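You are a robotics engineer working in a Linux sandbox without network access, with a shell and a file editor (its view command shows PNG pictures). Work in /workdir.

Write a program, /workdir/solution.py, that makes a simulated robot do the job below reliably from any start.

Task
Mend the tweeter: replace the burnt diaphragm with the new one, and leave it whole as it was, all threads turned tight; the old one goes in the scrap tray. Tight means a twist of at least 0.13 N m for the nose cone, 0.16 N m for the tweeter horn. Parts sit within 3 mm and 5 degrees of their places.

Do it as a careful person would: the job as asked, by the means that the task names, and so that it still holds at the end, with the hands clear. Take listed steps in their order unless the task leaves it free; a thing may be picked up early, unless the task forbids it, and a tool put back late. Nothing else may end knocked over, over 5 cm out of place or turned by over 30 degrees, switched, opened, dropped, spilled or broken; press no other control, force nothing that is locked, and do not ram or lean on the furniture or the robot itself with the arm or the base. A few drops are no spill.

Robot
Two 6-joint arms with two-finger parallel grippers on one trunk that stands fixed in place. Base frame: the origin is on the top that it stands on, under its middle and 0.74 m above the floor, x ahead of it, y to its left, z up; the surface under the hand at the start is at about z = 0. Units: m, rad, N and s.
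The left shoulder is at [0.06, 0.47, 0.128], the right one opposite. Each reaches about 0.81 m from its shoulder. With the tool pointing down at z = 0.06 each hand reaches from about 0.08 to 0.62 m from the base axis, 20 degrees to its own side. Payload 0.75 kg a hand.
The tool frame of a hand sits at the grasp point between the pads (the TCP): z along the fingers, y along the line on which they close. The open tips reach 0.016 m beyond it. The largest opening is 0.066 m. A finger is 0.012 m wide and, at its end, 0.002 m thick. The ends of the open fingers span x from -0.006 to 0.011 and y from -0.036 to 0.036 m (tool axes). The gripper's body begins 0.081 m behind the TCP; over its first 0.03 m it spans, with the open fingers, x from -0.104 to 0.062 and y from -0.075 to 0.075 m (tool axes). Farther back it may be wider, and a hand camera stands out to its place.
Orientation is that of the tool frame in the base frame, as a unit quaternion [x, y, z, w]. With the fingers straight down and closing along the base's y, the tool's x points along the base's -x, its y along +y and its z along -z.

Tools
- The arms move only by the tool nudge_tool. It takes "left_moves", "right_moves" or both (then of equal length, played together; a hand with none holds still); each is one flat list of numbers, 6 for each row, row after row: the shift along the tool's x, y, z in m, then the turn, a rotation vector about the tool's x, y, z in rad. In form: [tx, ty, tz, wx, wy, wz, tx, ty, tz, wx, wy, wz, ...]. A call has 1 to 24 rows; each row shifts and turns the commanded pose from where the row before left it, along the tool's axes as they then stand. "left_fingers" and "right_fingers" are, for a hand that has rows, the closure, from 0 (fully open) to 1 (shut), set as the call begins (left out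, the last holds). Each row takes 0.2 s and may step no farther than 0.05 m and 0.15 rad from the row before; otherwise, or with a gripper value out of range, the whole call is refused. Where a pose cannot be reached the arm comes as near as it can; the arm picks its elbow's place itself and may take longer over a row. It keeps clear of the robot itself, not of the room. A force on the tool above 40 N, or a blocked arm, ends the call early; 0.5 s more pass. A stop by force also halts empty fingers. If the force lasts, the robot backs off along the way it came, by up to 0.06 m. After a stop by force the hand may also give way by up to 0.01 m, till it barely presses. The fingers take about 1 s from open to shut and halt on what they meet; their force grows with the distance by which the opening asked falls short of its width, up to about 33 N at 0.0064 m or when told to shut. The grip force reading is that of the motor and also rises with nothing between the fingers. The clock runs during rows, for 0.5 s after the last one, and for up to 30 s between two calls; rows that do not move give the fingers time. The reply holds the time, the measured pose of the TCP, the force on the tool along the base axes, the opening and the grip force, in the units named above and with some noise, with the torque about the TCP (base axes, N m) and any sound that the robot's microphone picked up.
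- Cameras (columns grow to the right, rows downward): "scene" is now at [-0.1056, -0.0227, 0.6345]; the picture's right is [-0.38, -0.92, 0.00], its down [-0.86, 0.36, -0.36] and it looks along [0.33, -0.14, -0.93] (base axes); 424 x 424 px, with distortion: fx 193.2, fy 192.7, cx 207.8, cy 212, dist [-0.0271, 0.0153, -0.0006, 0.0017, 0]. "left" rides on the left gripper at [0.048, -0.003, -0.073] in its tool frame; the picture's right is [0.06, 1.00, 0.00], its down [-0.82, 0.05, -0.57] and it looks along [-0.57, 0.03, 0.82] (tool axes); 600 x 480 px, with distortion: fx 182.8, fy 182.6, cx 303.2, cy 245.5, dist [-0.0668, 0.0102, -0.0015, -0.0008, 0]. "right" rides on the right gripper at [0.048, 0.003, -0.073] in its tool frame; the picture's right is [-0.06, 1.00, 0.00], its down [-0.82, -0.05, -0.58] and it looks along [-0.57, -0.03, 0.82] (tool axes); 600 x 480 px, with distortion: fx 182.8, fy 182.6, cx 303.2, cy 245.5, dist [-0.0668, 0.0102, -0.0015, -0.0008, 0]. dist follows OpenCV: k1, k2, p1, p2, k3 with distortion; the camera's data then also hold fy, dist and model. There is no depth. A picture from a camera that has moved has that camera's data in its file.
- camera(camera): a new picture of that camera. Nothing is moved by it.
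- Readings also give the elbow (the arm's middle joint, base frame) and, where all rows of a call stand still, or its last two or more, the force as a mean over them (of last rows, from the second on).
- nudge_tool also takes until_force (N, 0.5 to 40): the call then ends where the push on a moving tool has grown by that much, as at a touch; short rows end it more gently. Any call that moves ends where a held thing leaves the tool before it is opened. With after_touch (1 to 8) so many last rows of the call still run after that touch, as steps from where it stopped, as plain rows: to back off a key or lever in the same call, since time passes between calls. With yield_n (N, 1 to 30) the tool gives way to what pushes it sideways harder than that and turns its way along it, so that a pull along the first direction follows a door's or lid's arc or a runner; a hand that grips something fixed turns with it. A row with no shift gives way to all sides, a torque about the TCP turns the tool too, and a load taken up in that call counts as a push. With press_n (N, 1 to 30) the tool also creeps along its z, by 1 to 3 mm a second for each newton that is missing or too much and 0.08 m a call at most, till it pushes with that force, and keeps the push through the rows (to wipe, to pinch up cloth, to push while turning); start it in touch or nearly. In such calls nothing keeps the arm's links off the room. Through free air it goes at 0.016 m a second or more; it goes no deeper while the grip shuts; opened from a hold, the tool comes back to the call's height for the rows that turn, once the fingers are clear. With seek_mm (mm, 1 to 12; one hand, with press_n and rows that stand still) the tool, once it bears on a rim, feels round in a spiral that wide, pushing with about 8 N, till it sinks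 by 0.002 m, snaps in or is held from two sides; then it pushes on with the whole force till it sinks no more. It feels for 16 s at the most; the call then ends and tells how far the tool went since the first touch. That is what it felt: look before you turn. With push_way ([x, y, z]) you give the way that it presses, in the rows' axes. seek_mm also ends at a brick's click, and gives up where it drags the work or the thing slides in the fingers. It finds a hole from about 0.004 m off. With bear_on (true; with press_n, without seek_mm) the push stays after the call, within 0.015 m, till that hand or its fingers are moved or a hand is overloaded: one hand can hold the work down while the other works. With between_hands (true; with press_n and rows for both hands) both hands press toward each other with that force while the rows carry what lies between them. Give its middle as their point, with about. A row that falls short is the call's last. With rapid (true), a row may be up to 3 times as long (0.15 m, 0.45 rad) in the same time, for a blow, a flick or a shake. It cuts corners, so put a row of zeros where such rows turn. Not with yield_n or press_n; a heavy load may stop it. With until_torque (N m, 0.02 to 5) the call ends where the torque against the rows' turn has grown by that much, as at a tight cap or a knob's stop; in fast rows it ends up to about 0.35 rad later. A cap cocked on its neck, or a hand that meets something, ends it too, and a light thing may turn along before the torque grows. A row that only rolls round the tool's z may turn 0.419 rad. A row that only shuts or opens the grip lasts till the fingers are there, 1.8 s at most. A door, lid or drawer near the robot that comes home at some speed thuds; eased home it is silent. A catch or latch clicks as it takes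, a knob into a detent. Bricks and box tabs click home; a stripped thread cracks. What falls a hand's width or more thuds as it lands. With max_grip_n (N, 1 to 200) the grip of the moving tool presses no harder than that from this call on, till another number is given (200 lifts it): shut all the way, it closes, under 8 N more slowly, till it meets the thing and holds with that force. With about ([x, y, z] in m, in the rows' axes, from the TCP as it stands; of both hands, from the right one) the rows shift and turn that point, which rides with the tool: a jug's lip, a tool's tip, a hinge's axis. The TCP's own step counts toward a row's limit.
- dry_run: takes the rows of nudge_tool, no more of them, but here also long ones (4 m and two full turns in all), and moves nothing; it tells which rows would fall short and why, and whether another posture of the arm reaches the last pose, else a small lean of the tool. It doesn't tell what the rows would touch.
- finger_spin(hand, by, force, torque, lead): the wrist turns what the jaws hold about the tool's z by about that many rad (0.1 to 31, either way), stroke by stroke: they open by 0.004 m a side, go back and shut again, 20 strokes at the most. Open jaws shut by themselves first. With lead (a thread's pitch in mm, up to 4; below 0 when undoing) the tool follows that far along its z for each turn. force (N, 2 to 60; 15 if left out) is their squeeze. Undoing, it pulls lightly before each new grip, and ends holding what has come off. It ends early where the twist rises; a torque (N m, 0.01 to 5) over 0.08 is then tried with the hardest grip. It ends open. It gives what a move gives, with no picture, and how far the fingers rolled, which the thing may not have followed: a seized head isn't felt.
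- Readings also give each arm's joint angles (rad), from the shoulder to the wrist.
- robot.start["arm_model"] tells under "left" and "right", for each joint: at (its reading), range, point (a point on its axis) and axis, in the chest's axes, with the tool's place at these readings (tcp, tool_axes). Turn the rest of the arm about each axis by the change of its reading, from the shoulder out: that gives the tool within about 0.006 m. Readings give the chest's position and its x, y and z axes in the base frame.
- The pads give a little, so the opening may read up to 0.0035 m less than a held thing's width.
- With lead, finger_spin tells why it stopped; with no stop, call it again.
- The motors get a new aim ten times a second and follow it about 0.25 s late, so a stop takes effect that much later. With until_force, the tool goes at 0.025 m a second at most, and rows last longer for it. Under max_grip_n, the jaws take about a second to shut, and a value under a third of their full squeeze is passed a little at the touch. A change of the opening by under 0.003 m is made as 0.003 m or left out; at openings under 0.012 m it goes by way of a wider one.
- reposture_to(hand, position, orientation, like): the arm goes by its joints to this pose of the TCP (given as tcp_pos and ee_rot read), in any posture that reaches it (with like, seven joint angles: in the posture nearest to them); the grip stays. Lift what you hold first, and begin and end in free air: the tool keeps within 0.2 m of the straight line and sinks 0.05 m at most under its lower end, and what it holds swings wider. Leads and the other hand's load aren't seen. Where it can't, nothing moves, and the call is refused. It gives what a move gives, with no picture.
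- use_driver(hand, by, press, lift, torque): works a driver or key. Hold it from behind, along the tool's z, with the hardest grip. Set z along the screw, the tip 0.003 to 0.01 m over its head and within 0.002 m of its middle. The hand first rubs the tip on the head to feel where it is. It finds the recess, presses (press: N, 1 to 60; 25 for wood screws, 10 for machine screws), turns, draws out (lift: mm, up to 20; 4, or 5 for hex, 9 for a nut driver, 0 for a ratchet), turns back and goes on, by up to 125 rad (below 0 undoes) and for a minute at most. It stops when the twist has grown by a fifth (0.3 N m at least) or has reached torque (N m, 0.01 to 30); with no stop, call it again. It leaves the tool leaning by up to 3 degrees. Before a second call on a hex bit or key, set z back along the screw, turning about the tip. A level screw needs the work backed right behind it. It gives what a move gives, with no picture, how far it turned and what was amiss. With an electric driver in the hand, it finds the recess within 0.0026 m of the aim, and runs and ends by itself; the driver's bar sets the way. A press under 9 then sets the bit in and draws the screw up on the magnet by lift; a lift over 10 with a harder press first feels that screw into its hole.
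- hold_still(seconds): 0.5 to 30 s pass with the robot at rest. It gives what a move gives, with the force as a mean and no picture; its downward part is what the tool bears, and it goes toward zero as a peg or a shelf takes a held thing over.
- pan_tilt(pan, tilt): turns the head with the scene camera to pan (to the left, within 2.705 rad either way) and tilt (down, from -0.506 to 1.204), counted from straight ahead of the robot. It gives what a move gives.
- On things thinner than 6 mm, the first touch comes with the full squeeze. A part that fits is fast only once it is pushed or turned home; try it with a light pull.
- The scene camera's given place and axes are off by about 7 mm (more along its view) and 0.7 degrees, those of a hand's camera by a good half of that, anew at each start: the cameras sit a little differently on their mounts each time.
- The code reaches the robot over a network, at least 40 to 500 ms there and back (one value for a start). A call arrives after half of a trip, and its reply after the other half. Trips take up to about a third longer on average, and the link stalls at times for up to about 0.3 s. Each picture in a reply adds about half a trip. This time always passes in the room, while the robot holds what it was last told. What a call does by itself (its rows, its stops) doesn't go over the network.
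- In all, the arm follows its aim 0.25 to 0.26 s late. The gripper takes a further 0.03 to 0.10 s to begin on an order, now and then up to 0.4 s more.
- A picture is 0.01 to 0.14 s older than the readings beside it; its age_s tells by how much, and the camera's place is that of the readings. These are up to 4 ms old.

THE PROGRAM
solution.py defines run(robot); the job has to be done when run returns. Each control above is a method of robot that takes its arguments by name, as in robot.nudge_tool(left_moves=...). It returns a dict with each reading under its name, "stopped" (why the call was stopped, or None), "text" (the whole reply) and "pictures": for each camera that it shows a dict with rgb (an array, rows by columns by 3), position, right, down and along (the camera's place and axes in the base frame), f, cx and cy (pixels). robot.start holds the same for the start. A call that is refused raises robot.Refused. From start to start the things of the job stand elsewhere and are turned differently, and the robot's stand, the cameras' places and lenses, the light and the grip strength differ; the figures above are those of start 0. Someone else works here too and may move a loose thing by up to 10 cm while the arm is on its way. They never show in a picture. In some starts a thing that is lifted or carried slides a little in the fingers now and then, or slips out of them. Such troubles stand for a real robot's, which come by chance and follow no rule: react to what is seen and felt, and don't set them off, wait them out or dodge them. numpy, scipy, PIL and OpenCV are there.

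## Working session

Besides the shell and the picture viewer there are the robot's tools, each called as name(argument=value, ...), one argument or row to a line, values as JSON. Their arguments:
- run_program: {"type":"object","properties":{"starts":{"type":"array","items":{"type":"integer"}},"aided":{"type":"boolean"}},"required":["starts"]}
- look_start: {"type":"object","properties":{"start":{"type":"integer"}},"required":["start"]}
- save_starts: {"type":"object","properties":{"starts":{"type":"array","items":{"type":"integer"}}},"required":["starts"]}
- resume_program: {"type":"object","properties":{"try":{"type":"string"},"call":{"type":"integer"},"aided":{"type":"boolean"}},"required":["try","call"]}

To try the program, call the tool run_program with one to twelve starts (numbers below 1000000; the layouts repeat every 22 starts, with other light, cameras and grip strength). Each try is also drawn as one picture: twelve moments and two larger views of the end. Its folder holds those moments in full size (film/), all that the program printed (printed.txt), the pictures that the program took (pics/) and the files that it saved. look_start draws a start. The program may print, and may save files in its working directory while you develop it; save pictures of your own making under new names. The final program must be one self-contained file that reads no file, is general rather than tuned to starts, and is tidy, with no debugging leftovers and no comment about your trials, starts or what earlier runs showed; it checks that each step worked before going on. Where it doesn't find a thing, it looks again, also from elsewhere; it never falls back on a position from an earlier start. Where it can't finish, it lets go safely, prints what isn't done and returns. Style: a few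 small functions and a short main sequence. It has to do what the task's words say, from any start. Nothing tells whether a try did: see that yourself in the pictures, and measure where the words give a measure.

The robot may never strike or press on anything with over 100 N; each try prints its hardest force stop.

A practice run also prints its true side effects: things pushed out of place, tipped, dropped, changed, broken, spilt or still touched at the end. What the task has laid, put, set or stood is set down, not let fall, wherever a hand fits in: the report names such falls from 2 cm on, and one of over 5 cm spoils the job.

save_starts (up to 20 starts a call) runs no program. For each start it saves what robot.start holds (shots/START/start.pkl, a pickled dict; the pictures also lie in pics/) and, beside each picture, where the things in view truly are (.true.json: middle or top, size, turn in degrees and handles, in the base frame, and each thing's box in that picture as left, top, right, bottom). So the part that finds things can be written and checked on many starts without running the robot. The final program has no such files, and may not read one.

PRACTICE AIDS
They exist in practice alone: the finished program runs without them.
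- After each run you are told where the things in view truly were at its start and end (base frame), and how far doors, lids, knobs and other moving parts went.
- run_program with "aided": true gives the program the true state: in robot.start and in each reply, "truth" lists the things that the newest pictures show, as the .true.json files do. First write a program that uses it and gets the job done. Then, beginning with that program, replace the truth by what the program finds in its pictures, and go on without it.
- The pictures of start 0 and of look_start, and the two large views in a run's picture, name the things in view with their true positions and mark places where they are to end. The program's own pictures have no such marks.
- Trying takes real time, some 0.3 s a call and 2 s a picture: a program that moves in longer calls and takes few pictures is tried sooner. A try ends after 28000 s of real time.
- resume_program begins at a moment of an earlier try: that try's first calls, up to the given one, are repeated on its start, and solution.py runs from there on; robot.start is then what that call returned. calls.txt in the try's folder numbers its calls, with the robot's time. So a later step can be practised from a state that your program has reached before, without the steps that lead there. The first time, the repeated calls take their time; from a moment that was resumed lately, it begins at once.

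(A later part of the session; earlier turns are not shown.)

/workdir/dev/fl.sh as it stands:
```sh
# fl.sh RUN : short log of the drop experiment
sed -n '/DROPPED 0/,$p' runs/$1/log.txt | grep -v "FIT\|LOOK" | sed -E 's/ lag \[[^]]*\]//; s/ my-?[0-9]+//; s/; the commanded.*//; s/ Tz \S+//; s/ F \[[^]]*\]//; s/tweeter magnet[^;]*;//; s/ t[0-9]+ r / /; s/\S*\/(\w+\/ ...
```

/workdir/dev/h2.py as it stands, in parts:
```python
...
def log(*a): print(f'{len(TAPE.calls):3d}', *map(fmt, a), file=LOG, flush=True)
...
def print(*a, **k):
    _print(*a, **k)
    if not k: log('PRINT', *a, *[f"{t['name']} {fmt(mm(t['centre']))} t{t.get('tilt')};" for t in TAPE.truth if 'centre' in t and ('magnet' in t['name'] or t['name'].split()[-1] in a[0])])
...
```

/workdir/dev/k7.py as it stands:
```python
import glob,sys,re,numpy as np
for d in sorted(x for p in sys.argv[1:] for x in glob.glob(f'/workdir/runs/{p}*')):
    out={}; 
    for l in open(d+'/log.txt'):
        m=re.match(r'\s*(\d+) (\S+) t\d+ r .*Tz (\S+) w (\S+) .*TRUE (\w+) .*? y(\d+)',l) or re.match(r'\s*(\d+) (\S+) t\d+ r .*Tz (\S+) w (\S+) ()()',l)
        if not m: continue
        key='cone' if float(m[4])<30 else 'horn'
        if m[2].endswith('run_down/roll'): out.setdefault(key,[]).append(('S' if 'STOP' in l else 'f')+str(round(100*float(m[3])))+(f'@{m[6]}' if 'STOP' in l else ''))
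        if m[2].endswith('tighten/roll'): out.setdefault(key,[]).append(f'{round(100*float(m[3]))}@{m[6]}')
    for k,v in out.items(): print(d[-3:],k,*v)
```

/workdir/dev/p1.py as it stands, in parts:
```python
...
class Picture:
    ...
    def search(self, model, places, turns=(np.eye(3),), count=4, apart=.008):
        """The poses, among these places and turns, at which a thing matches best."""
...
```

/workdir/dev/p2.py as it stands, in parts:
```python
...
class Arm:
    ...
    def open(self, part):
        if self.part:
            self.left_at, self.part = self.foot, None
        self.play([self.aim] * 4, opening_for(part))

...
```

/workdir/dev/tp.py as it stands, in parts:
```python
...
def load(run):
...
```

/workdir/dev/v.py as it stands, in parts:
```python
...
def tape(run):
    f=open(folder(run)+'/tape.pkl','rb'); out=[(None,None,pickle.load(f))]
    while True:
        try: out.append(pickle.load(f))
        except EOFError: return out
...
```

run_program(
  starts=[212,213,214,215,216,217,218,219,220,221,222,223],
  aided=true,
)

```text
start 212: the program ran to its end; ended at 906 s after 393 calls; force stops 0; side effects: none; picture: runs/033_start212/film.png
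truly, at the start (base frame, m): tweeter magnet middle [0.144, -0.003, 0.037], turned -109.0 degrees; new diaphragm middle [0.157, 0.193, 0.016], turned 150.0 degrees; nose cone middle [0.144, -0.003, 0.082], turned -109.0 degrees; tweeter horn middle [0.144, -0.003, 0.067], turned -109.0 degrees; scrap top [0.21, -0.234, 0.004], turned -117.0 degrees; tweeter leaflet middle [0.407, -0.035, 0.133], turned -91.0 degrees; scrap tray middle [0.21, -0.234, 0.014], turned -117.0 degrees; peg board middle [0.11, 0.249, 0.008], turned -96.0 degrees; blue t-shirt middle [0.367, 0.528, 0.044], its own corners (two of the hem, then the upper outer ends) [[0.359, 0.622, 0.003], [0.386, 0.518, 0.002], [0.239, 0.609, 0.012], [0.427, 0.597, 0.001]], the middle of its top edge [0.336, 0.418, 0.005], 12% lying open
truly, at the end (base frame, m): tweeter magnet middle [0.145, -0.019, 0.037], turned -144.0 degrees; new diaphragm middle [0.145, -0.018, 0.047], turned 61.0 degrees; nose cone middle [0.145, -0.019, 0.082], turned -74.0 degrees; tweeter horn middle [0.145, -0.019, 0.067], turned 121.0 degrees; burnt diaphragm middle [0.21, -0.234, 0.012], turned -45.0 degrees; scrap top [0.21, -0.234, 0.004], turned -117.0 degrees; blue t-shirt middle [0.367, 0.528, 0.044], its own corners (two of the hem, then the upper outer ends) [[0.359, 0.622, 0.003], [0.386, 0.518, 0.002], [0.239, 0.609, 0.012], [0.427, 0.597, 0.001]], the middle of its top edge [0.336, 0.418, 0.005], 12% lying open; scrap tray middle [0.21, -0.234, 0.014], turned -117.0 degrees; peg board middle [0.11, 0.249, 0.008], turned -96.0 degrees; tweeter leaflet middle [0.407, -0.035, 0.133], turned -91.0 degrees
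The tweeter is mended.

start 213: the program ran to its end; ended at 993 s after 428 calls; force stops 0; side effects: none; picture: runs/033_start213/film.png
truly, at the start (base frame, m): tweeter magnet middle [0.139, -0.022, 0.037], turned -78.0 degrees; new diaphragm middle [0.18, 0.228, 0.016], turned -3.0 degrees; nose cone middle [0.139, -0.022, 0.082], turned -78.0 degrees; tweeter horn middle [0.139, -0.022, 0.067], turned -78.0 degrees; scrap top [0.205, -0.218, 0.004], turned -123.0 degrees; tweeter leaflet middle [0.401, 0.068, 0.133], turned -91.0 degrees; scrap tray middle [0.205, -0.218, 0.014], turned -123.0 degrees; peg board middle [0.15, 0.223, 0.008], turned -60.0 degrees
truly, at the end (base frame, m): tweeter magnet middle [0.139, -0.035, 0.037], turned -80.0 degrees; new diaphragm middle [0.139, -0.035, 0.047], turned 54.0 degrees; brass bush middle [0.139, -0.035, 0.06], turned 8.0 degrees; nose cone middle [0.139, -0.035, 0.082], turned -168.0 degrees; tweeter horn middle [0.139, -0.035, 0.067], turned 139.0 degrees; burnt diaphragm middle [0.203, -0.218, 0.012], turned -18.0 degrees; scrap top [0.205, -0.217, 0.004], turned -123.0 degrees; blue t-shirt middle [0.367, 0.528, 0.044], its own corners (two of the hem, then the upper outer ends) [[0.359, 0.622, 0.003], [0.386, 0.518, 0.002], [0.239, 0.609, 0.012], [0.427, 0.597, 0.001]], the middle of its top edge [0.336, 0.418, 0.005], 12% lying open; scrap tray middle [0.205, -0.217, 0.014], turned -123.0 degrees; peg board middle [0.15, 0.223, 0.008], turned -60.0 degrees; tweeter leaflet middle [0.401, 0.068, 0.133], turned -91.0 degrees
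The tweeter is mended.

start 214: the program ran to its end; ended at 890 s after 401 calls; force stops 0; side effects: none; picture: runs/033_start214/film.png
truly, at the start (base frame, m): tweeter magnet middle [0.182, -0.057, 0.037], turned -83.0 degrees; new diaphragm middle [0.139, 0.149, 0.014], turned 85.0 degrees; nose cone middle [0.182, -0.057, 0.082], turned -83.0 degrees; tweeter horn middle [0.182, -0.057, 0.067], turned -83.0 degrees; scrap top [0.14, -0.255, 0.004], turned -61.0 degrees; tweeter leaflet middle [0.393, -0.021, 0.133], turned -86.0 degrees; scrap tray middle [0.14, -0.255, 0.014], turned -61.0 degrees; peg board middle [0.139, 0.257, 0.008], turned -82.0 degrees
truly, at the end (base frame, m): tweeter magnet middle [0.176, -0.065, 0.037], turned -84.0 degrees; new diaphragm middle [0.176, -0.065, 0.047], turned 18.0 degrees; nose cone middle [0.176, -0.065, 0.082], turned -15.0 degrees; tweeter horn middle [0.176, -0.065, 0.067], turned 135.0 degrees; burnt diaphragm middle [0.142, -0.257, 0.012], turned 7.0 degrees; scrap top [0.14, -0.255, 0.004], turned -61.0 degrees; blue t-shirt middle [0.367, 0.528, 0.044], its own corners (two of the hem, then the upper outer ends) [[0.359, 0.622, 0.003], [0.386, 0.518, 0.002], [0.239, 0.609, 0.012], [0.427, 0.597, 0.001]], the middle of its top edge [0.336, 0.418, 0.005], 12% lying open; scrap tray middle [0.14, -0.255, 0.014], turned -61.0 degrees; peg board middle [0.139, 0.257, 0.008], turned -82.0 degrees; tweeter leaflet middle [0.393, -0.021, 0.133], turned -86.0 degrees
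The tweeter is mended.

start 215: the program ran to its end; ended at 1031 s after 433 calls; force stops 0; side effects: none; picture: runs/033_start215/film.png
truly, at the start (base frame, m): tweeter magnet middle [0.203, -0.012, 0.037], turned -100.0 degrees; new diaphragm middle [0.092, 0.161, 0.016], turned -155.0 degrees; nose cone middle [0.203, -0.012, 0.082], turned -100.0 degrees; tweeter horn middle [0.203, -0.012, 0.067], turned -100.0 degrees; burnt diaphragm middle [0.203, -0.012, 0.047], turned -100.0 degrees; scrap top [0.154, -0.215, 0.004], turned -60.0 degrees; tweeter leaflet middle [0.4, -0.004, 0.133], turned -88.0 degrees; scrap tray middle [0.154, -0.215, 0.014], turned -60.0 degrees; peg board middle [0.154, 0.229, 0.008], turned -106.0 degrees
truly, at the end (base frame, m): tweeter magnet middle [0.197, -0.021, 0.037], turned -99.0 degrees; new diaphragm middle [0.197, -0.021, 0.047], turned 133.0 degrees; nose cone middle [0.197, -0.021, 0.082], turned 160.0 degrees; tweeter horn middle [0.197, -0.021, 0.067], turned 109.0 degrees; burnt diaphragm middle [0.15, -0.211, 0.012], turned -147.0 degrees; scrap top [0.154, -0.215, 0.004], turned -60.0 degrees; blue t-shirt middle [0.367, 0.528, 0.044], its own corners (two of the hem, then the upper outer ends) [[0.359, 0.622, 0.003], [0.386, 0.518, 0.002], [0.239, 0.609, 0.012], [0.427, 0.597, 0.001]], the middle of its top edge [0.336, 0.418, 0.005], 12% lying open; peg board middle [0.154, 0.229, 0.008], turned -106.0 degrees; scrap tray middle [0.154, -0.215, 0.014], turned -60.0 degrees
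The tweeter is mended.

start 216: the program ran to its end; ended at 885 s after 395 calls; force stops 0; side effects: none; picture: runs/033_start216/film.png
truly, at the start (base frame, m): tweeter magnet middle [0.148, 0.011, 0.037], turned -71.0 degrees; new diaphragm middle [0.145, 0.246, 0.016], turned -103.0 degrees; nose cone middle [0.148, 0.011, 0.082], turned -71.0 degrees; tweeter horn middle [0.148, 0.011, 0.067], turned -71.0 degrees; scrap top [0.13, -0.226, 0.004], turned -69.0 degrees; tweeter leaflet middle [0.403, 0.117, 0.133], turned -91.0 degrees; scrap tray middle [0.13, -0.226, 0.014], turned -69.0 degrees; peg board middle [0.136, 0.246, 0.008], turned -91.0 degrees; blue t-shirt middle [0.368, 0.528, 0.044], its own corners (two of the hem, then the upper outer ends) [[0.36, 0.622, 0.003], [0.386, 0.518, 0.002], [0.239, 0.609, 0.012], [0.427, 0.597, 0.001]], the middle of its top edge [0.336, 0.418, 0.005], 12% lying open
truly, at the end (base frame, m): tweeter magnet middle [0.142, 0.0, 0.037], turned -70.0 degrees; new diaphragm middle [0.142, 0.0, 0.047], turned -40.0 degrees; nose cone middle [0.142, 0.0, 0.082], turned -13.0 degrees; tweeter horn middle [0.142, 0.0, 0.067], turned 148.0 degrees; burnt diaphragm middle [0.129, -0.224, 0.012], turned -126.0 degrees; scrap top [0.13, -0.226, 0.004], turned -69.0 degrees; blue t-shirt middle [0.368, 0.528, 0.044], its own corners (two of the hem, then the upper outer ends) [[0.36, 0.622, 0.003], [0.386, 0.518, 0.002], [0.239, 0.609, 0.012], [0.427, 0.597, 0.001]], the middle of its top edge [0.336, 0.418, 0.005], 12% lying open; peg board middle [0.136, 0.246, 0.008], turned -91.0 degrees; scrap tray middle [0.13, -0.226, 0.014], turned -69.0 degrees; tweeter leaflet middle [0.403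, 0.117, 0.133], turned -91.0 degrees
The tweeter is mended.

start 217: the program ran to its end; ended at 1060 s after 448 calls; force stops 0; side effects: none; picture: runs/033_start217/film.png
truly, at the start (base frame, m): tweeter magnet middle [0.18, -0.027, 0.037], turned -112.0 degrees; new diaphragm middle [0.164, 0.153, 0.016], turned -134.0 degrees; nose cone middle [0.18, -0.027, 0.082], turned -112.0 degrees; tweeter horn middle [0.18, -0.027, 0.067], turned -112.0 degrees; scrap top [0.147, -0.22, 0.004], turned -113.0 degrees; tweeter leaflet middle [0.391, 0.072, 0.133], turned -92.0 degrees; peg board middle [0.166, 0.247, 0.008], turned -90.0 degrees; scrap tray middle [0.147, -0.22, 0.014], turned -113.0 degrees
truly, at the end (base frame, m): tweeter magnet middle [0.176, -0.039, 0.037], turned -114.0 degrees; new diaphragm middle [0.177, -0.039, 0.047], turned 167.0 degrees; nose cone middle [0.176, -0.039, 0.082], turned -32.0 degrees; tweeter horn middle [0.176, -0.039, 0.067], turned -25.0 degrees; burnt diaphragm middle [0.145, -0.217, 0.012], turned -161.0 degrees; scrap top [0.147, -0.22, 0.004], turned -113.0 degrees; blue t-shirt middle [0.367, 0.528, 0.044], its own corners (two of the hem, then the upper outer ends) [[0.359, 0.622, 0.003], [0.386, 0.518, 0.002], [0.239, 0.609, 0.012], [0.427, 0.597, 0.001]], the middle of its top edge [0.336, 0.418, 0.005], 12% lying open; peg board middle [0.166, 0.247, 0.008], turned -90.0 degrees; scrap tray middle [0.147, -0.22, 0.014], turned -113.0 degrees; tweeter leaflet middle [0.391, 0.072, 0.133], turned -92.0 degrees
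Trouble with the horn: it has slipped out of the fingers.
The tweeter is mended.

start 218: the program ran to its end; ended at 954 s after 423 calls; force stops 0; side effects: none; picture: runs/033_start218/film.png
truly, at the start (base frame, m): tweeter magnet middle [0.164, -0.015, 0.037], turned -37.0 degrees; new diaphragm middle [0.091, 0.226, 0.016], turned 38.0 degrees; nose cone middle [0.164, -0.015, 0.082], turned -37.0 degrees; tweeter horn middle [0.164, -0.015, 0.067], turned -37.0 degrees; scrap top [0.114, -0.241, 0.004], turned -108.0 degrees; tweeter leaflet middle [0.403, 0.026, 0.133], turned -93.0 degrees; scrap tray middle [0.114, -0.241, 0.014], turned -108.0 degrees; peg board middle [0.159, 0.246, 0.008], turned -64.0 degrees
truly, at the end (base frame, m): tweeter magnet middle [0.154, -0.021, 0.037], turned -33.0 degrees; new diaphragm middle [0.155, -0.021, 0.047], turned -38.0 degrees; nose cone middle [0.154, -0.021, 0.082], turned -77.0 degrees; tweeter horn middle [0.154, -0.021, 0.067], turned -117.0 degrees; burnt diaphragm middle [0.111, -0.24, 0.012], turned 53.0 degrees; scrap top [0.115, -0.241, 0.004], turned -108.0 degrees; blue t-shirt middle [0.367, 0.528, 0.044], its own corners (two of the hem, then the upper outer ends) [[0.359, 0.622, 0.003], [0.386, 0.518, 0.002], [0.239, 0.609, 0.012], [0.427, 0.597, 0.001]], the middle of its top edge [0.336, 0.418, 0.005], 12% lying open; peg board middle [0.159, 0.246, 0.008], turned -64.0 degrees; scrap tray middle [0.115, -0.241, 0.014], turned -108.0 degrees; tweeter leaflet middle [0.403, 0.026, 0.133], turned -93.0 degrees
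The tweeter is mended.

start 219: the program ran to its end; ended at 922 s after 412 calls; force stops 0; side effects: none; picture: runs/033_start219/film.png
truly, at the start (base frame, m): tweeter magnet middle [0.175, -0.08, 0.037], turned -92.0 degrees; new diaphragm middle [0.101, 0.094, 0.016], turned 29.0 degrees; nose cone middle [0.175, -0.08, 0.082], turned -92.0 degrees; tweeter horn middle [0.175, -0.08, 0.067], turned -92.0 degrees; scrap top [0.163, -0.326, 0.004], turned -67.0 degrees; blue t-shirt middle [0.368, 0.478, 0.044], its own corners (two of the hem, then the upper outer ends) [[0.36, 0.572, 0.003], [0.386, 0.468, 0.002], [0.239, 0.559, 0.012], [0.427, 0.547, 0.001]], the middle of its top edge [0.336, 0.368, 0.005], 12% lying open; scrap tray middle [0.163, -0.326, 0.014], turned -67.0 degrees; peg board middle [0.157, 0.199, 0.008], turned -80.0 degrees
truly, at the end (base frame, m): tweeter magnet middle [0.175, -0.091, 0.037], turned -96.0 degrees; new diaphragm middle [0.175, -0.091, 0.047], turned -41.0 degrees; nose cone middle [0.175, -0.091, 0.082], turned 145.0 degrees; tweeter horn middle [0.175, -0.091, 0.067], turned 134.0 degrees; burnt diaphragm middle [0.162, -0.328, 0.012], turned -14.0 degrees; scrap top [0.163, -0.326, 0.004], turned -67.0 degrees; blue t-shirt middle [0.368, 0.478, 0.044], its own corners (two of the hem, then the upper outer ends) [[0.36, 0.572, 0.003], [0.386, 0.468, 0.002], [0.239, 0.559, 0.012], [0.427, 0.547, 0.001]], the middle of its top edge [0.336, 0.368, 0.005], 12% lying open; scrap tray middle [0.163, -0.326, 0.014], turned -67.0 degrees; peg board middle [0.157, 0.199, 0.008], turned -80.0 degrees
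The tweeter is mended.

start 220: the program ran to its end; ended at 873 s after 385 calls; force stops 0; side effects: none; picture: runs/033_start220/film.png
truly, at the start (base frame, m): tweeter magnet middle [0.16, -0.122, 0.037], turned -87.0 degrees; new diaphragm middle [0.166, 0.067, 0.016], turned 160.0 degrees; nose cone middle [0.16, -0.122, 0.082], turned -87.0 degrees; tweeter horn middle [0.16, -0.122, 0.067], turned -87.0 degrees; scrap top [0.123, -0.292, 0.004], turned -93.0 degrees; blue t-shirt middle [0.367, 0.428, 0.044], its own corners (two of the hem, then the upper outer ends) [[0.359, 0.522, 0.003], [0.386, 0.418, 0.002], [0.239, 0.509, 0.012], [0.427, 0.497, 0.001]], the middle of its top edge [0.336, 0.318, 0.005], 12% lying open; scrap tray middle [0.123, -0.292, 0.014], turned -93.0 degrees; tweeter leaflet middle [0.395, -0.11, 0.133], turned -91.0 degrees
truly, at the end (base frame, m): tweeter magnet middle [0.147, -0.125, 0.037], turned -76.0 degrees; new diaphragm middle [0.147, -0.125, 0.047], turned 102.0 degrees; nose cone middle [0.147, -0.125, 0.082], turned -42.0 degrees; tweeter horn middle [0.147, -0.125, 0.067], turned 133.0 degrees; burnt diaphragm middle [0.122, -0.292, 0.012], turned 25.0 degrees; scrap top [0.123, -0.292, 0.004], turned -93.0 degrees; blue t-shirt middle [0.367, 0.428, 0.044], its own corners (two of the hem, then the upper outer ends) [[0.359, 0.522, 0.003], [0.386, 0.418, 0.002], [0.239, 0.509, 0.012], [0.427, 0.497, 0.001]], the middle of its top edge [0.336, 0.318, 0.005], 12% lying open; scrap tray middle [0.123, -0.292, 0.014], turned -93.0 degrees; tweeter leaflet middle [0.395, -0.11, 0.133], turned -91.0 degrees; peg board middle [0.108, 0.173, 0.008], turned -102.0 degrees
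The tweeter is mended.

start 221: the program ran to its end; ended at 982 s after 403 calls; force stops 0; side effects: none; picture: runs/033_start221/film.png
truly, at the start (base frame, m): tweeter magnet middle [0.163, -0.052, 0.037], turned -88.0 degrees; new diaphragm middle [0.089, 0.118, 0.016], turned 59.0 degrees; brass bush middle [0.163, -0.052, 0.06], turned -88.0 degrees; nose cone middle [0.163, -0.052, 0.082], turned -88.0 degrees; tweeter horn middle [0.163, -0.052, 0.067], turned -88.0 degrees; burnt diaphragm middle [0.163, -0.052, 0.047], turned -88.0 degrees; scrap top [0.18, -0.279, 0.004], turned -121.0 degrees; tweeter leaflet middle [0.393, -0.023, 0.133], turned -83.0 degrees; peg board middle [0.171, 0.165, 0.008], turned -94.0 degrees; scrap tray middle [0.18, -0.279, 0.014], turned -121.0 degrees
truly, at the end (base frame, m): tweeter magnet middle [0.163, -0.065, 0.037], turned -91.0 degrees; new diaphragm middle [0.163, -0.064, 0.047], turned -28.0 degrees; nose cone middle [0.163, -0.065, 0.082], turned 152.0 degrees; tweeter horn middle [0.163, -0.065, 0.067], turned 137.0 degrees; burnt diaphragm middle [0.178, -0.28, 0.012], turned -7.0 degrees; scrap top [0.18, -0.279, 0.004], turned -121.0 degrees; blue t-shirt middle [0.368, 0.428, 0.044], its own corners (two of the hem, then the upper outer ends) [[0.36, 0.522, 0.003], [0.386, 0.418, 0.002], [0.239, 0.509, 0.012], [0.427, 0.497, 0.001]], the middle of its top edge [0.336, 0.318, 0.005], 12% lying open; scrap tray middle [0.18, -0.279, 0.014], turned -121.0 degrees; peg board middle [0.171, 0.165, 0.008], turned -94.0 degrees; tweeter leaflet middle [0.393, -0.023, 0.133], turned -83.0 degrees
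The tweeter is mended.

start 222: the program ran to its end; ended at 858 s after 383 calls; force stops 0; side effects: none; picture: runs/033_start222/film.png
truly, at the start (base frame, m): tweeter magnet middle [0.151, -0.031, 0.037], turned -84.0 degrees; new diaphragm middle [0.219, 0.165, 0.016], turned 16.0 degrees; nose cone middle [0.151, -0.031, 0.082], turned -84.0 degrees; tweeter horn middle [0.151, -0.031, 0.067], turned -84.0 degrees; scrap top [0.136, -0.223, 0.004], turned -108.0 degrees; tweeter leaflet middle [0.388, 0.024, 0.133], turned -89.0 degrees; scrap tray middle [0.136, -0.223, 0.014], turned -108.0 degrees; peg board middle [0.171, 0.253, 0.008], turned -94.0 degrees
truly, at the end (base frame, m): tweeter magnet middle [0.148, -0.04, 0.037], turned -83.0 degrees; new diaphragm middle [0.148, -0.04, 0.047], turned -29.0 degrees; nose cone middle [0.148, -0.04, 0.082], turned 3.0 degrees; tweeter horn middle [0.148, -0.04, 0.067], turned 141.0 degrees; burnt diaphragm middle [0.135, -0.222, 0.012], turned -125.0 degrees; scrap top [0.136, -0.223, 0.004], turned -108.0 degrees; blue t-shirt middle [0.368, 0.528, 0.044], its own corners (two of the hem, then the upper outer ends) [[0.36, 0.622, 0.003], [0.386, 0.518, 0.002], [0.239, 0.609, 0.012], [0.427, 0.597, 0.001]], the middle of its top edge [0.336, 0.418, 0.005], 12% lying open; peg board middle [0.171, 0.253, 0.008], turned -94.0 degrees; scrap tray middle [0.136, -0.223, 0.014], turned -108.0 degrees; tweeter leaflet middle [0.388, 0.024, 0.133], turned -89.0 degrees
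The tweeter is mended.

start 223: the program ran to its end; ended at 1050 s after 430 calls; force stops 0; side effects: none; picture: runs/033_start223/film.png
truly, at the start (base frame, m): tweeter magnet middle [0.165, -0.072, 0.037], turned -102.0 degrees; new diaphragm middle [0.174, 0.121, 0.016], turned 0.0 degrees; nose cone middle [0.165, -0.072, 0.082], turned -102.0 degrees; tweeter horn middle [0.165, -0.072, 0.067], turned -102.0 degrees; scrap top [0.202, -0.316, 0.004], turned -97.0 degrees; blue t-shirt middle [0.368, 0.428, 0.044], its own corners (two of the hem, then the upper outer ends) [[0.36, 0.522, 0.003], [0.386, 0.418, 0.002], [0.239, 0.509, 0.012], [0.427, 0.497, 0.001]], the middle of its top edge [0.336, 0.318, 0.005], 12% lying open; scrap tray middle [0.202, -0.316, 0.014], turned -97.0 degrees; tweeter leaflet middle [0.384, -0.036, 0.133], turned -87.0 degrees
truly, at the end (base frame, m): tweeter magnet middle [0.156, -0.084, 0.037], turned -102.0 degrees; new diaphragm middle [0.156, -0.083, 0.047], turned -69.0 degrees; nose cone middle [0.156, -0.084, 0.082], turned 142.0 degrees; tweeter horn middle [0.156, -0.084, 0.067], turned 122.0 degrees; burnt diaphragm middle [0.198, -0.315, 0.012], turned -21.0 degrees; scrap top [0.202, -0.316, 0.004], turned -97.0 degrees; blue t-shirt middle [0.368, 0.428, 0.044], its own corners (two of the hem, then the upper outer ends) [[0.36, 0.522, 0.003], [0.386, 0.418, 0.002], [0.239, 0.509, 0.012], [0.427, 0.497, 0.001]], the middle of its top edge [0.336, 0.318, 0.005], 12% lying open; scrap tray middle [0.202, -0.316, 0.014], turned -97.0 degrees; peg board middle [0.115, 0.171, 0.008], turned -94.0 degrees; tweeter leaflet middle [0.384, -0.036, 0.133], turned -87.0 degrees
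The tweeter is mended.
```

```bash
cd /workdir; cat dev/k3.py | head -20; python3 - <<'E'
import re
for r in ('212','220'):
    last=None; print('==',r)
    for l in open(f'/workdir/runs/033_start{r}/log.txt'):
        m=re.search(r' my(-?\d+)',l)
        if m and 'LOOK' in l or (m and 'RISE' in l):
            y=int(m.group(1))
            if last is not None and abs(y-last)>=3: print(last,'->',y,l[:70].strip())
            last=y
E
```

```text
from v import *
import collections,re
agg=collections.defaultdict(lambda:[0,0,0,0]); ends=[]
for d in sorted(x for p in sys.argv[1:] for x in glob.glob(f'/workdir/runs/{p}*')):
    run=d.split('/')[-1]; C=tape(run); tags={}
    for l in open(d+'/log.txt'):
        m=re.match(r'\s*(\d+) (\S+) t\d+ ',l)
        if m: tags[int(m[1])]=m[2]+' '+(re.search(r'TRUE (\w+)',l) or [0,''])[1]
    last=first=None; big=[]
    for k,c in enumerate(C):
        t=next((t for t in c[2].get('truth') or [] if 'magnet' in t['name']),None)
        if not t: continue
        p=np.r_[t['centre'][:2],t['yaw']]
        if first is None: first=p
        if last is not None:
            dp,dy=np.linalg.norm(p[:2]-last[:2])*1e3,(p[2]-last[2]+180)%360-180
            a=agg[tags.get(k,'?')]; a[0]+=dp*(dp>1.5); a[1]+=abs(dy)*(abs(dy)>1); a[2]+=dp>1.5
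            if dp>4 or abs(dy)>3: big.append(f"{k}:{tags.get(k,'?').split('/',1)[-1]} {dp:.0f}mm {dy:.0f}d")
        last=p
    print(run,f'{np.linalg.norm(last[:2]-first[:2])*1e3:.0f}mm {(last[2]-first[2]+180)%360-180:.0f}deg',*big[:5],sep=' | ')
== 212
-108 -> -143 334   RISE nose cone -3.8 TRUE nose [0 0 66] y70 t0 my-143
== 220
-87 -> -77 98   LOOK take_off/unscrew/comes_up True tweeter moved [-1 0.2] yaw 1
```

```bash
cd /workdir; awk '$1>=318 && $1<=334' runs/033_start212/log.txt | grep -v "FIT" | sed -E 's/ lag \[[^]]*\]//; s/; the commanded.*//; s/\S*\/(\w+\/\w+)/\1/' | cut -c1-220; echo; awk '$1>=88 && $1<=100' runs/033_start220/log.txt | grep -v "FIT" | sed -E 's/ lag \[[^]]*\]//; s/; the commanded.*//; s/\S*\/(\w+\/\w+)/\1/' | cut -c1-220; cd dev; python3 k7.py 033 | cut -c1-200 | head -30
```

```text
318 grip_on_tweeter/settle t727 r tcp [-0.2 0 84.1] tilt [0 -0.2] q6 -0.993 F [0.4 0.9 -1] Tz -0.03 w 43.7 0 TRUE nose [0 0 66] y276 t0 my-143  
319 grip_on_tweeter/grip t728 r tcp [-0.7 0.5 84.1] tilt [0.1 -0.1] q6 -0.99 F [-0.9 -0.1 -0.4] Tz 0.11 w 18.9 33.6 TRUE nose [0 0 66] y276 t0 my-143  
320 run_down/roll t734 r foot [1.5 -1 66.3] tilt [0.2 -0.1] q6 0.798 F [0.3 -3.4 1.1] Tz 0.08 w 18.9 32.7 TRUE nose [0 0 66] y173 t0 my-143  
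321 regrip/open t736 r tcp [1.3 -0.5 84.2] tilt [-0.2 -0.1] q6 0.805 F [0.5 1.3 -0.1] Tz 0.08 w 43.9 0.2 TRUE nose [0 0 66] y173 t0 my-143  
322 regrip/roll t737 r tcp [1.7 0.2 84.1] tilt [0 0.2] q6 -0.981 F [0.7 0.9 0.1] Tz -0.02 w 43.9 0.1 TRUE nose [0 0 66] y173 t0 my-143  
323   LOOK regrip/grip_on_tweeter True tweeter moved [0.2 -0.8] yaw 39 sag -1.9 lean [0.6 -1.7] tcp [1.5 1 84.2] 
324 grip_on_tweeter/settle t741 r tcp [-0.2 -0.2 83] tilt [0 -0.2] q6 -0.972 F [0.6 2.5 -1.6] Tz 0 w 43.9 0 TRUE nose [0 0 66] y173 t0 my-143  
325 grip_on_tweeter/grip t742 r tcp [-0.1 0 82.9] tilt [0 -0.1] q6 -0.972 F [0.7 4.6 0.5] Tz 0.04 w 18.3 33.3 TRUE nose [0 0 66] y173 t0 my-143  
326 run_down/roll t750 r foot [0.9 -0.1 65.7] tilt [0.2 0.1] q6 0.709 F [-0.4 3.4 1.5] Tz -0.16 w 18.1 33.8 TRUE nose [0 0 66] y75 t0 my-143 STOP stopped in row 23 (right hand): the torque grew by the amount asked
327 regrip/open t752 r tcp [0.9 -0.1 82.4] tilt [0.2 0.1] q6 0.705 F [0 4.1 1.2] Tz -0.08 w 44.2 0 TRUE nose [0 0 66] y75 t0 my-143  
328 regrip/roll t753 r tcp [0.7 -0.8 82.5] tilt [0.1 -0.1] q6 1.363 F [0.2 -1.4 -0.9] Tz 0.06 w 44.2 0.1 TRUE nose [0 0 66] y75 t0 my-143  
329   LOOK regrip/grip_on_tweeter True tweeter moved [0.2 -1] yaw 39.1 sag -2.1 lean [1.3 -1.4] tcp [0.5 0.2 82.3] 
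330 grip_on_tweeter/grip t755 r tcp [0.8 0.3 82.3] tilt [-0.6 -0.3] q6 1.368 F [0.1 -1.9 -1] Tz -0.04 w 17.5 32.8 TRUE nose [0 0 66] y75 t0 my-143  
331 tighten/roll t756 r foot [0 0.3 66] tilt [-0.5 -0.3] q6 1.457 F [0 -1.8 0.2] Tz 0.3 w 17.5 33.3 TRUE nose [0 0 66] y70 t0 my-143  
332 put_on/open t757 r tcp [0.8 0.4 82.3] tilt [-0.5 -0.2] q6 1.471 F [0.1 -0.4 0.2] Tz 0.08 w 43.7 0.1 TRUE nose [0 0 66] y70 t0 my-143  
333 put_on/glide t761 r tcp [1.4 -0.5 125.4] tilt [0.2 -0.4] q6 1.471 F [1.1 0.1 -3.9] Tz 0.05 w 43.7 0 TRUE nose [0 0 66] y70 t0 my-143  
334   LOOK move/put_on True tweeter moved [0.5 0.3] yaw 38.9 sag -1.6 lean [1.2 -1.7] tcp [0.9 -0.8 125.9] 
334   RISE nose cone -3.8 TRUE nose [0 0 66] y70 t0 my-143

 88   LOOK regrip/grip_on_tweeter True tweeter moved [-7 3.7] yaw 101 sag 0.5 lean [1 0.3] tcp [7.5 -3.5 86.4] 
 89 grip_on_tweeter/settle t187 r tcp [0.1 -0.7 88] tilt [0 -0.1] q6 2.857 F [-0.2 -0.5 -0.1] Tz 0 w 43.8 0 TRUE nose [0 0 69] y244 t0 my-77  
 90 grip_on_tweeter/settle t190 r tcp [-0.5 -0.3 85.6] tilt [-0.1 -0.1] q6 2.859 F [1.3 0.8 -1.4] Tz -0.01 w 43.8 0.1 TRUE nose [0 0 69] y244 t0 my-77  
 91 grip_on_tweeter/grip t191 r tcp [-0.3 -0.2 85.7] tilt [0 -0.1] q6 2.859 F [0 1.1 -0.2] Tz 0.01 w 18 33.1 TRUE nose [0 0 69] y244 t0 my-77  
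 92 unscrew/roll t195 r foot [-1.3 -1 69.4] tilt [-0.3 -0.5] q6 -2.845 F [-1.6 0.1 1.1] Tz -0.11 w 17.6 32.9 TRUE nose [0 0 69] y206 t0 my-77  
 93 regrip/open t197 r tcp [-1.1 -0.5 86.5] tilt [-0.2 -0.3] q6 -2.854 F [0 -1.4 -1.4] Tz -0.02 w 43.8 0.1 TRUE nose [0 0 69] y207 t0 my-77  
 94 regrip/roll t200 r tcp [-0.8 0 86.6] tilt [-0.1 -0.1] q6 2.831 F [-0.6 -0.6 -2.1] Tz 0.11 w 43.8 0.1 TRUE nose [0 0 69] y207 t0 my-77  
 95   LOOK regrip/grip_on_tweeter True tweeter moved [-0.9 -1.3] yaw 101.4 sag 0.5 lean [1.1 0.4] tcp [0.1 1.3 86.6] 
 96 grip_on_tweeter/grip t202 r tcp [0 1.4 86.6] tilt [-0.4 0] q6 2.843 F [-0.1 0.8 0] Tz 0.12 w 18.5 33.4 TRUE nose [0 0 69] y207 t0 my-77  
 97 unscrew/roll t205 r foot [-0.6 -0.3 70.1] tilt [-0.4 -0.2] q6 -2.831 F [-0.6 -0.5 -2.6] Tz -0.09 w 18.5 33.2 TRUE nose [0 0 70] y170 t1 my-77  
 98   LOOK unscrew/comes_up True tweeter moved [-1 0.2] yaw 101.5 sag 0.5 lean [1.5 0.6] foot [0.2 -0.6 70.2] TRUE nose [0 0 70] y170 t1 my-77
 99 comes_up/glide t207 r foot [1.6 0.2 78.6] tilt [0 -0.1] q6 -2.831 F [1.1 -0.6 -5.2] Tz 0.06 w 18.5 33 TRUE nose [2 0 78] y171 t1 my-77  
100   LOOK unscrew/comes_up True tweeter moved [0.1 0.4] yaw 101.6 sag 0.3 lean [1.3 0.5] foot [1.5 -0.2 78.3] TRUE nose [1 0 78] y171 t1 my-77
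212 cone f9 f8 f13 f12 f8 S-16@75 30@70
212 horn f9 f7 f7 S-28@270 32@265
213 cone f7 f7 f13 f7 f8 f9 f7 f11 S-18@276 24@275 29@271
213 horn f6 f12 f10 S-33@229 32@224 43@219
214 cone f11 f9 f12 f13 f8 S-21@78 23@74 21@73 20@73 23@73 30@72 35@69
214 horn f12 f15 f8 S-23@236 31@230 33@225 39@219
215 cone f8 f8 f13 f6 f9 S-17@262 35@259
215 horn f13 f11 f12 S-26@218 33@213 39@208
216 cone f7 f7 f10 f8 f10 S-17@66 25@61 27@59 23@58 18@58 23@58 28@57
216 horn f12 f8 f7 S-26@223 32@218
217 cone f10 f2 f10 f13 f12 S-19@91 28@86 33@82
217 horn f10 f11 f13 S-29@104 31@99 33@94 51@89
218 cone f6 f8 f9 f9 f11 f11 f9 f9 S-19@317 26@316 30@315
218 horn f8 f6 f10 f10 f13 f9 S-22@287 27@282 34@276
219 cone f13 f11 f3 f9 f8 S-11@250 28@245 40@240
219 horn f12 f9 f11 S-23@241 22@236 38@230
220 cone f9 f13 f10 f12 f7 S-11@39 14@39 11@39 25@38 36@35
220 horn f17 f8 f16 S-27@223 33@218 37@213 45@209
221 cone f5 f9 f5 f5 f15 S-21@248 30@243
221 horn f5 f11 f7 S-22@238 29@233 37@228
222 cone f9 f11 f11 f11 f11 S-27@95 24@94 26@93 26@92 30@89 36@86
222 horn f5 f10 f12 S-31@234 30@230 39@224
223 cone f9 f6 f13 f8 f12 S-18@245 22@245 30@244
223 horn f9 f12 f9 S-24@235 29@230 34@224
```

```bash
cd /workdir; f(){ grep -v "FIT" | sed -E 's/ lag \[[^]]*\]//; s/; the commanded.*//; s/\S*\/(\w+\/\w+)/\1/; s/ sag \S+ lean \[[^]]*\]//' | cut -c1-200; }; n=$(grep -m1 "my-14" runs/033_start212/log.txt | awk '{print $1}'); awk -v n=$n '$1>=n-12 && $1<=n+4' runs/033_start212/log.txt | f; echo; awk '$1>=80 && $1<=88' runs/033_start220/log.txt | f
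```

```text
284 pick_up/glide t636 r foot [286 -419.3 19.5] tilt [0 -0.1] q6 -1.536 F [-0.1 0.3 -3.9] Tz -0.06 w 17.8 32.9 TRUE nose [292 -423 20] y309 t0 my-109  
285 approach/travel t642 r foot [76.5 -252.4 127.5] tilt [0.5 -1.1] q6 0.037 F [-2.9 -4 -2.8] Tz 0.08 w 17.7 33 TRUE nose [79 -252 128] y266 t2 my-109  
286 approach/travel t646 r foot [3.6 -1.4 98] tilt [1 -0.4] q6 1.494 F [0.4 0.7 2.6] Tz -0.07 w 17.7 33.2 TRUE nose [3 -1 98] y210 t2 my-109  
287 travel/settle t650 r foot [2.1 -3.1 88.7] tilt [1 -1.5] q6 1.499 F [0.8 2.8 -1.1] Tz 0 w 17.7 33.2 TRUE nose [2 -2 89] y210 t3 my-109  
288 approach/roll t652 r foot [2.5 -2.9 89] tilt [0.9 -1.5] q6 -2.845 F [-0.2 0.4 -0.9] Tz -0.1 w 17.5 32.6 TRUE nose [3 -2 89] y101 t2 my-109  
289   LOOK put_on/approach True tweeter moved [-1 -0.8] yaw 73.4 foot [3.6 -2.3 89.2] TRUE nose [3 -2 89] y101 t2 my-109
290 enter/settle t656 r foot [1.3 0 79.4] tilt [0 -0.2] q6 -2.859 F [-0.5 2.5 0.1] Tz -0.03 w 17.5 32.2 TRUE nose [1 0 80] y101 t0 my-109  
291 enter/settle t660 r foot [-0.9 0.5 78.7] tilt [0 -0.2] q6 -2.855 F [-0.2 3.5 -1.2] Tz -0.03 w 17.5 32.5 TRUE nose [-1 0 79] y101 t0 my-109  
292 enter/settle t663 r foot [0 -0.5 77.4] tilt [-0.1 0.3] q6 -2.859 F [0.9 3.2 -1.4] Tz 0.02 w 17.5 33.2 TRUE nose [-1 -1 78] y101 t1 my-109  
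293   LOOK put_on/enter True tweeter moved [0.3 0.1] yaw 73.5 foot [-0.3 -0.6 77.6] TRUE nose [-1 -1 78] y101 t1 my-109
294 enter/stir t669 r foot [-1 -1.6 70.8] tilt [0.1 -0.2] q6 -2.855 F [0.7 -0.8 -1] Tz 0.04 w 17.5 33 TRUE nose [0 0 71] y101 t0 my-108  
295   LOOK put_on/enter True tweeter moved [-1.3 -2.5] yaw 74.2 foot [0.3 0.9 70.5] TRUE nose [0 0 71] y101 t0 my-108
296 run_down/roll t673 r foot [0.7 0.5 69] tilt [-0.1 -0.4] q6 2.84 F [-1 -4.1 -6.3] Tz 0.09 w 17.5 32.9 TRUE nose [0 0 69] y168 t0 my-142  
297 regrip/open t675 r tcp [0.8 0.6 86.1] tilt [0 -0.5] q6 2.847 F [0 1.8 0.1] Tz -0.01 w 43.7 0.1 TRUE nose [0 0 69] y168 t0 my-142  
298 regrip/roll t679 r tcp [0.3 1.6 87.1] tilt [-0.1 -0.2] q6 -2.833 F [0.6 2.4 -1] Tz -0.05 w 43.7 0 TRUE nose [0 0 69] y168 t0 my-142  
299   LOOK regrip/grip_on_tweeter True tweeter moved [-0.3 0] yaw 39.8 tcp [0.7 1.5 87.6] 
300 grip_on_tweeter/settle t683 r tcp [-0.2 0.2 87.6] tilt [-0.2 0] q6 -2.826 F [0.3 3.9 -2] Tz 0.02 w 43.7 0.1 TRUE nose [0 0 69] y168 t0 my-142  

 80 unscrew/roll t166 r foot [-0.9 -0.4 67.7] tilt [-0.2 0.1] q6 -2.833 F [0.3 2.9 -0.4] Tz -0.17 w 18.7 33.3 TRUE nose [0 0 68] y289 t0 my-87  
 81 regrip/open t168 r tcp [-0.3 0.2 85.8] tilt [-0.2 0] q6 -2.843 F [0.1 1.9 -0.9] Tz -0.08 w 43.8 0.1 TRUE nose [0 0 68] y289 t0 my-87  
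 82 regrip/roll t172 r tcp [0.1 0.3 85.9] tilt [0 0] q6 2.838 F [0.7 1.8 -0.6] Tz 0.1 w 43.8 0.1 TRUE nose [0 0 68] y289 t0 my-87  
 83   LOOK regrip/grip_on_tweeter True tweeter moved [-0.5 -0.7] yaw 91.3 tcp [0.6 1 86] 
 84 grip_on_tweeter/grip t174 r tcp [0.1 1 86] tilt [-0.1 -0.1] q6 2.847 F [-0.7 1.5 0.5] Tz 0 w 18.3 33.2 TRUE nose [0 0 68] y289 t0 my-87  
 85 unscrew/roll t177 r foot [-1.7 -1.5 67.8] tilt [-0.4 -0.6] q6 -2.834 F [-0.6 1.5 0.1] Tz -0.12 w 17.8 32.8 TRUE nose [0 0 69] y244 t0 my-76  
 86 regrip/open t179 r tcp [1.6 -0.3 85.7] tilt [-0.3 -0.2] q6 -2.845 F [0.1 1.3 -0.9] Tz -0.05 w 43.8 0.1 TRUE nose [0 0 69] y244 t0 my-77  
 87 regrip/roll t183 r tcp [0.5 0.2 86.4] tilt [-0.4 -0.3] q6 2.831 F [0.1 2.2 -1.8] Tz 0.07 w 43.8 0 TRUE nose [0 0 69] y244 t0 my-77  
 88   LOOK regrip/grip_on_tweeter True tweeter moved [-7 3.7] yaw 101 tcp [7.5 -3.5 86.4] 
```

```bash
cd /workdir/dev; cat > m6.py <<'E'
from v import *
import re,collections
rows=[]
for d in sorted(glob.glob('/workdir/runs/028*')+glob.glob('/workdir/runs/033*')):
    run=d.split('/')[-1]; tags={}
    for l in open(d+'/log.txt'):
        m=re.match(r'\s*(\d+) (\S+) t\d+ ',l)
        if m: tags[int(m[1])]=(m[2].split('/',1)[-1],(re.search(r'TRUE (\w+)',l) or [0,''])[1])
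    f=open(d+'/tape.pkl','rb'); pickle.load(f); k=0; last=None
    while True:
        try: n,kw,r=pickle.load(f)
        except EOFError: break
        k+=1; t=next((t for t in r.get('truth') or [] if 'magnet' in t['name']),None)
        if not t: continue
        p=np.r_[t['centre'],t['yaw']]
        if last is not None and k in tags: rows.append((tags[k],run,k,p-last,r['right_contact_force'],t['centre'][2],t['tilt']))
        last=p
G=collections.defaultdict(list)
for r in rows: G[r[0]].append(r)
for g,R in G.items():
    D=np.array([r[3] for r in R]); dp=np.linalg.norm(D[:,:2],axis=1)*1e3; dy=abs((D[:,3]+180)%360-180); Fz=np.array([r[4][2] for r in R])
    if dp.sum()>12 or dy.sum()>10: print(g,len(R),'sum xy',np.round(D[:,:2].sum(0)*1e3/24,1),'maxdp',dp.max().round(),'yaws',np.sort(dy)[-4:],'Fz',Fz.mean().round(1),Fz.std().round(1),'Fz@big',Fz[np.argsort(dy)[-3:]],'lift',sum(r[5]>.0375 or r[6]>0 for r in R))
E
python3 m6.py
```

```text
('unscrew/roll', 'horn') 96 sum xy [-1.3 -1.3] maxdp 4.0 yaws [2. 2. 2. 3.] Fz -0.3 2.0 Fz@big [ 0.1 -2.9  1.2] lift 0
('unscrew/roll', 'nose') 120 sum xy [-0.9 -3.2] maxdp 4.0 yaws [ 1.  1.  1. 11.] Fz -0.6 1.9 Fz@big [1.1 2.5 0.1] lift 0
('regrip/open', 'nose') 251 sum xy [-0.4  0.1] maxdp 8.0 yaws [1. 1. 1. 1.] Fz -0.4 0.8 Fz@big [-2.5 -2.6 -0.9] lift 0
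('enter/stir', 'nose') 24 sum xy [-0.4 -1.1] maxdp 2.0 yaws [1. 1. 1. 1.] Fz -0.9 1.6 Fz@big [ 1.4 -4.2 -3. ] lift 0
('run_down/roll', 'nose') 155 sum xy [-1.1 -2.2] maxdp 3.0 yaws [ 2.  2.  4. 34.] Fz 1.1 1.7 Fz@big [-3.2  1.5 -6.3] lift 0
('run_down/roll', 'horn') 105 sum xy [ 0.5 -2.8] maxdp 4.0 yaws [3. 3. 4. 5.] Fz 0.9 2.3 Fz@big [ 0.4 -2.8 -0.4] lift 0
```

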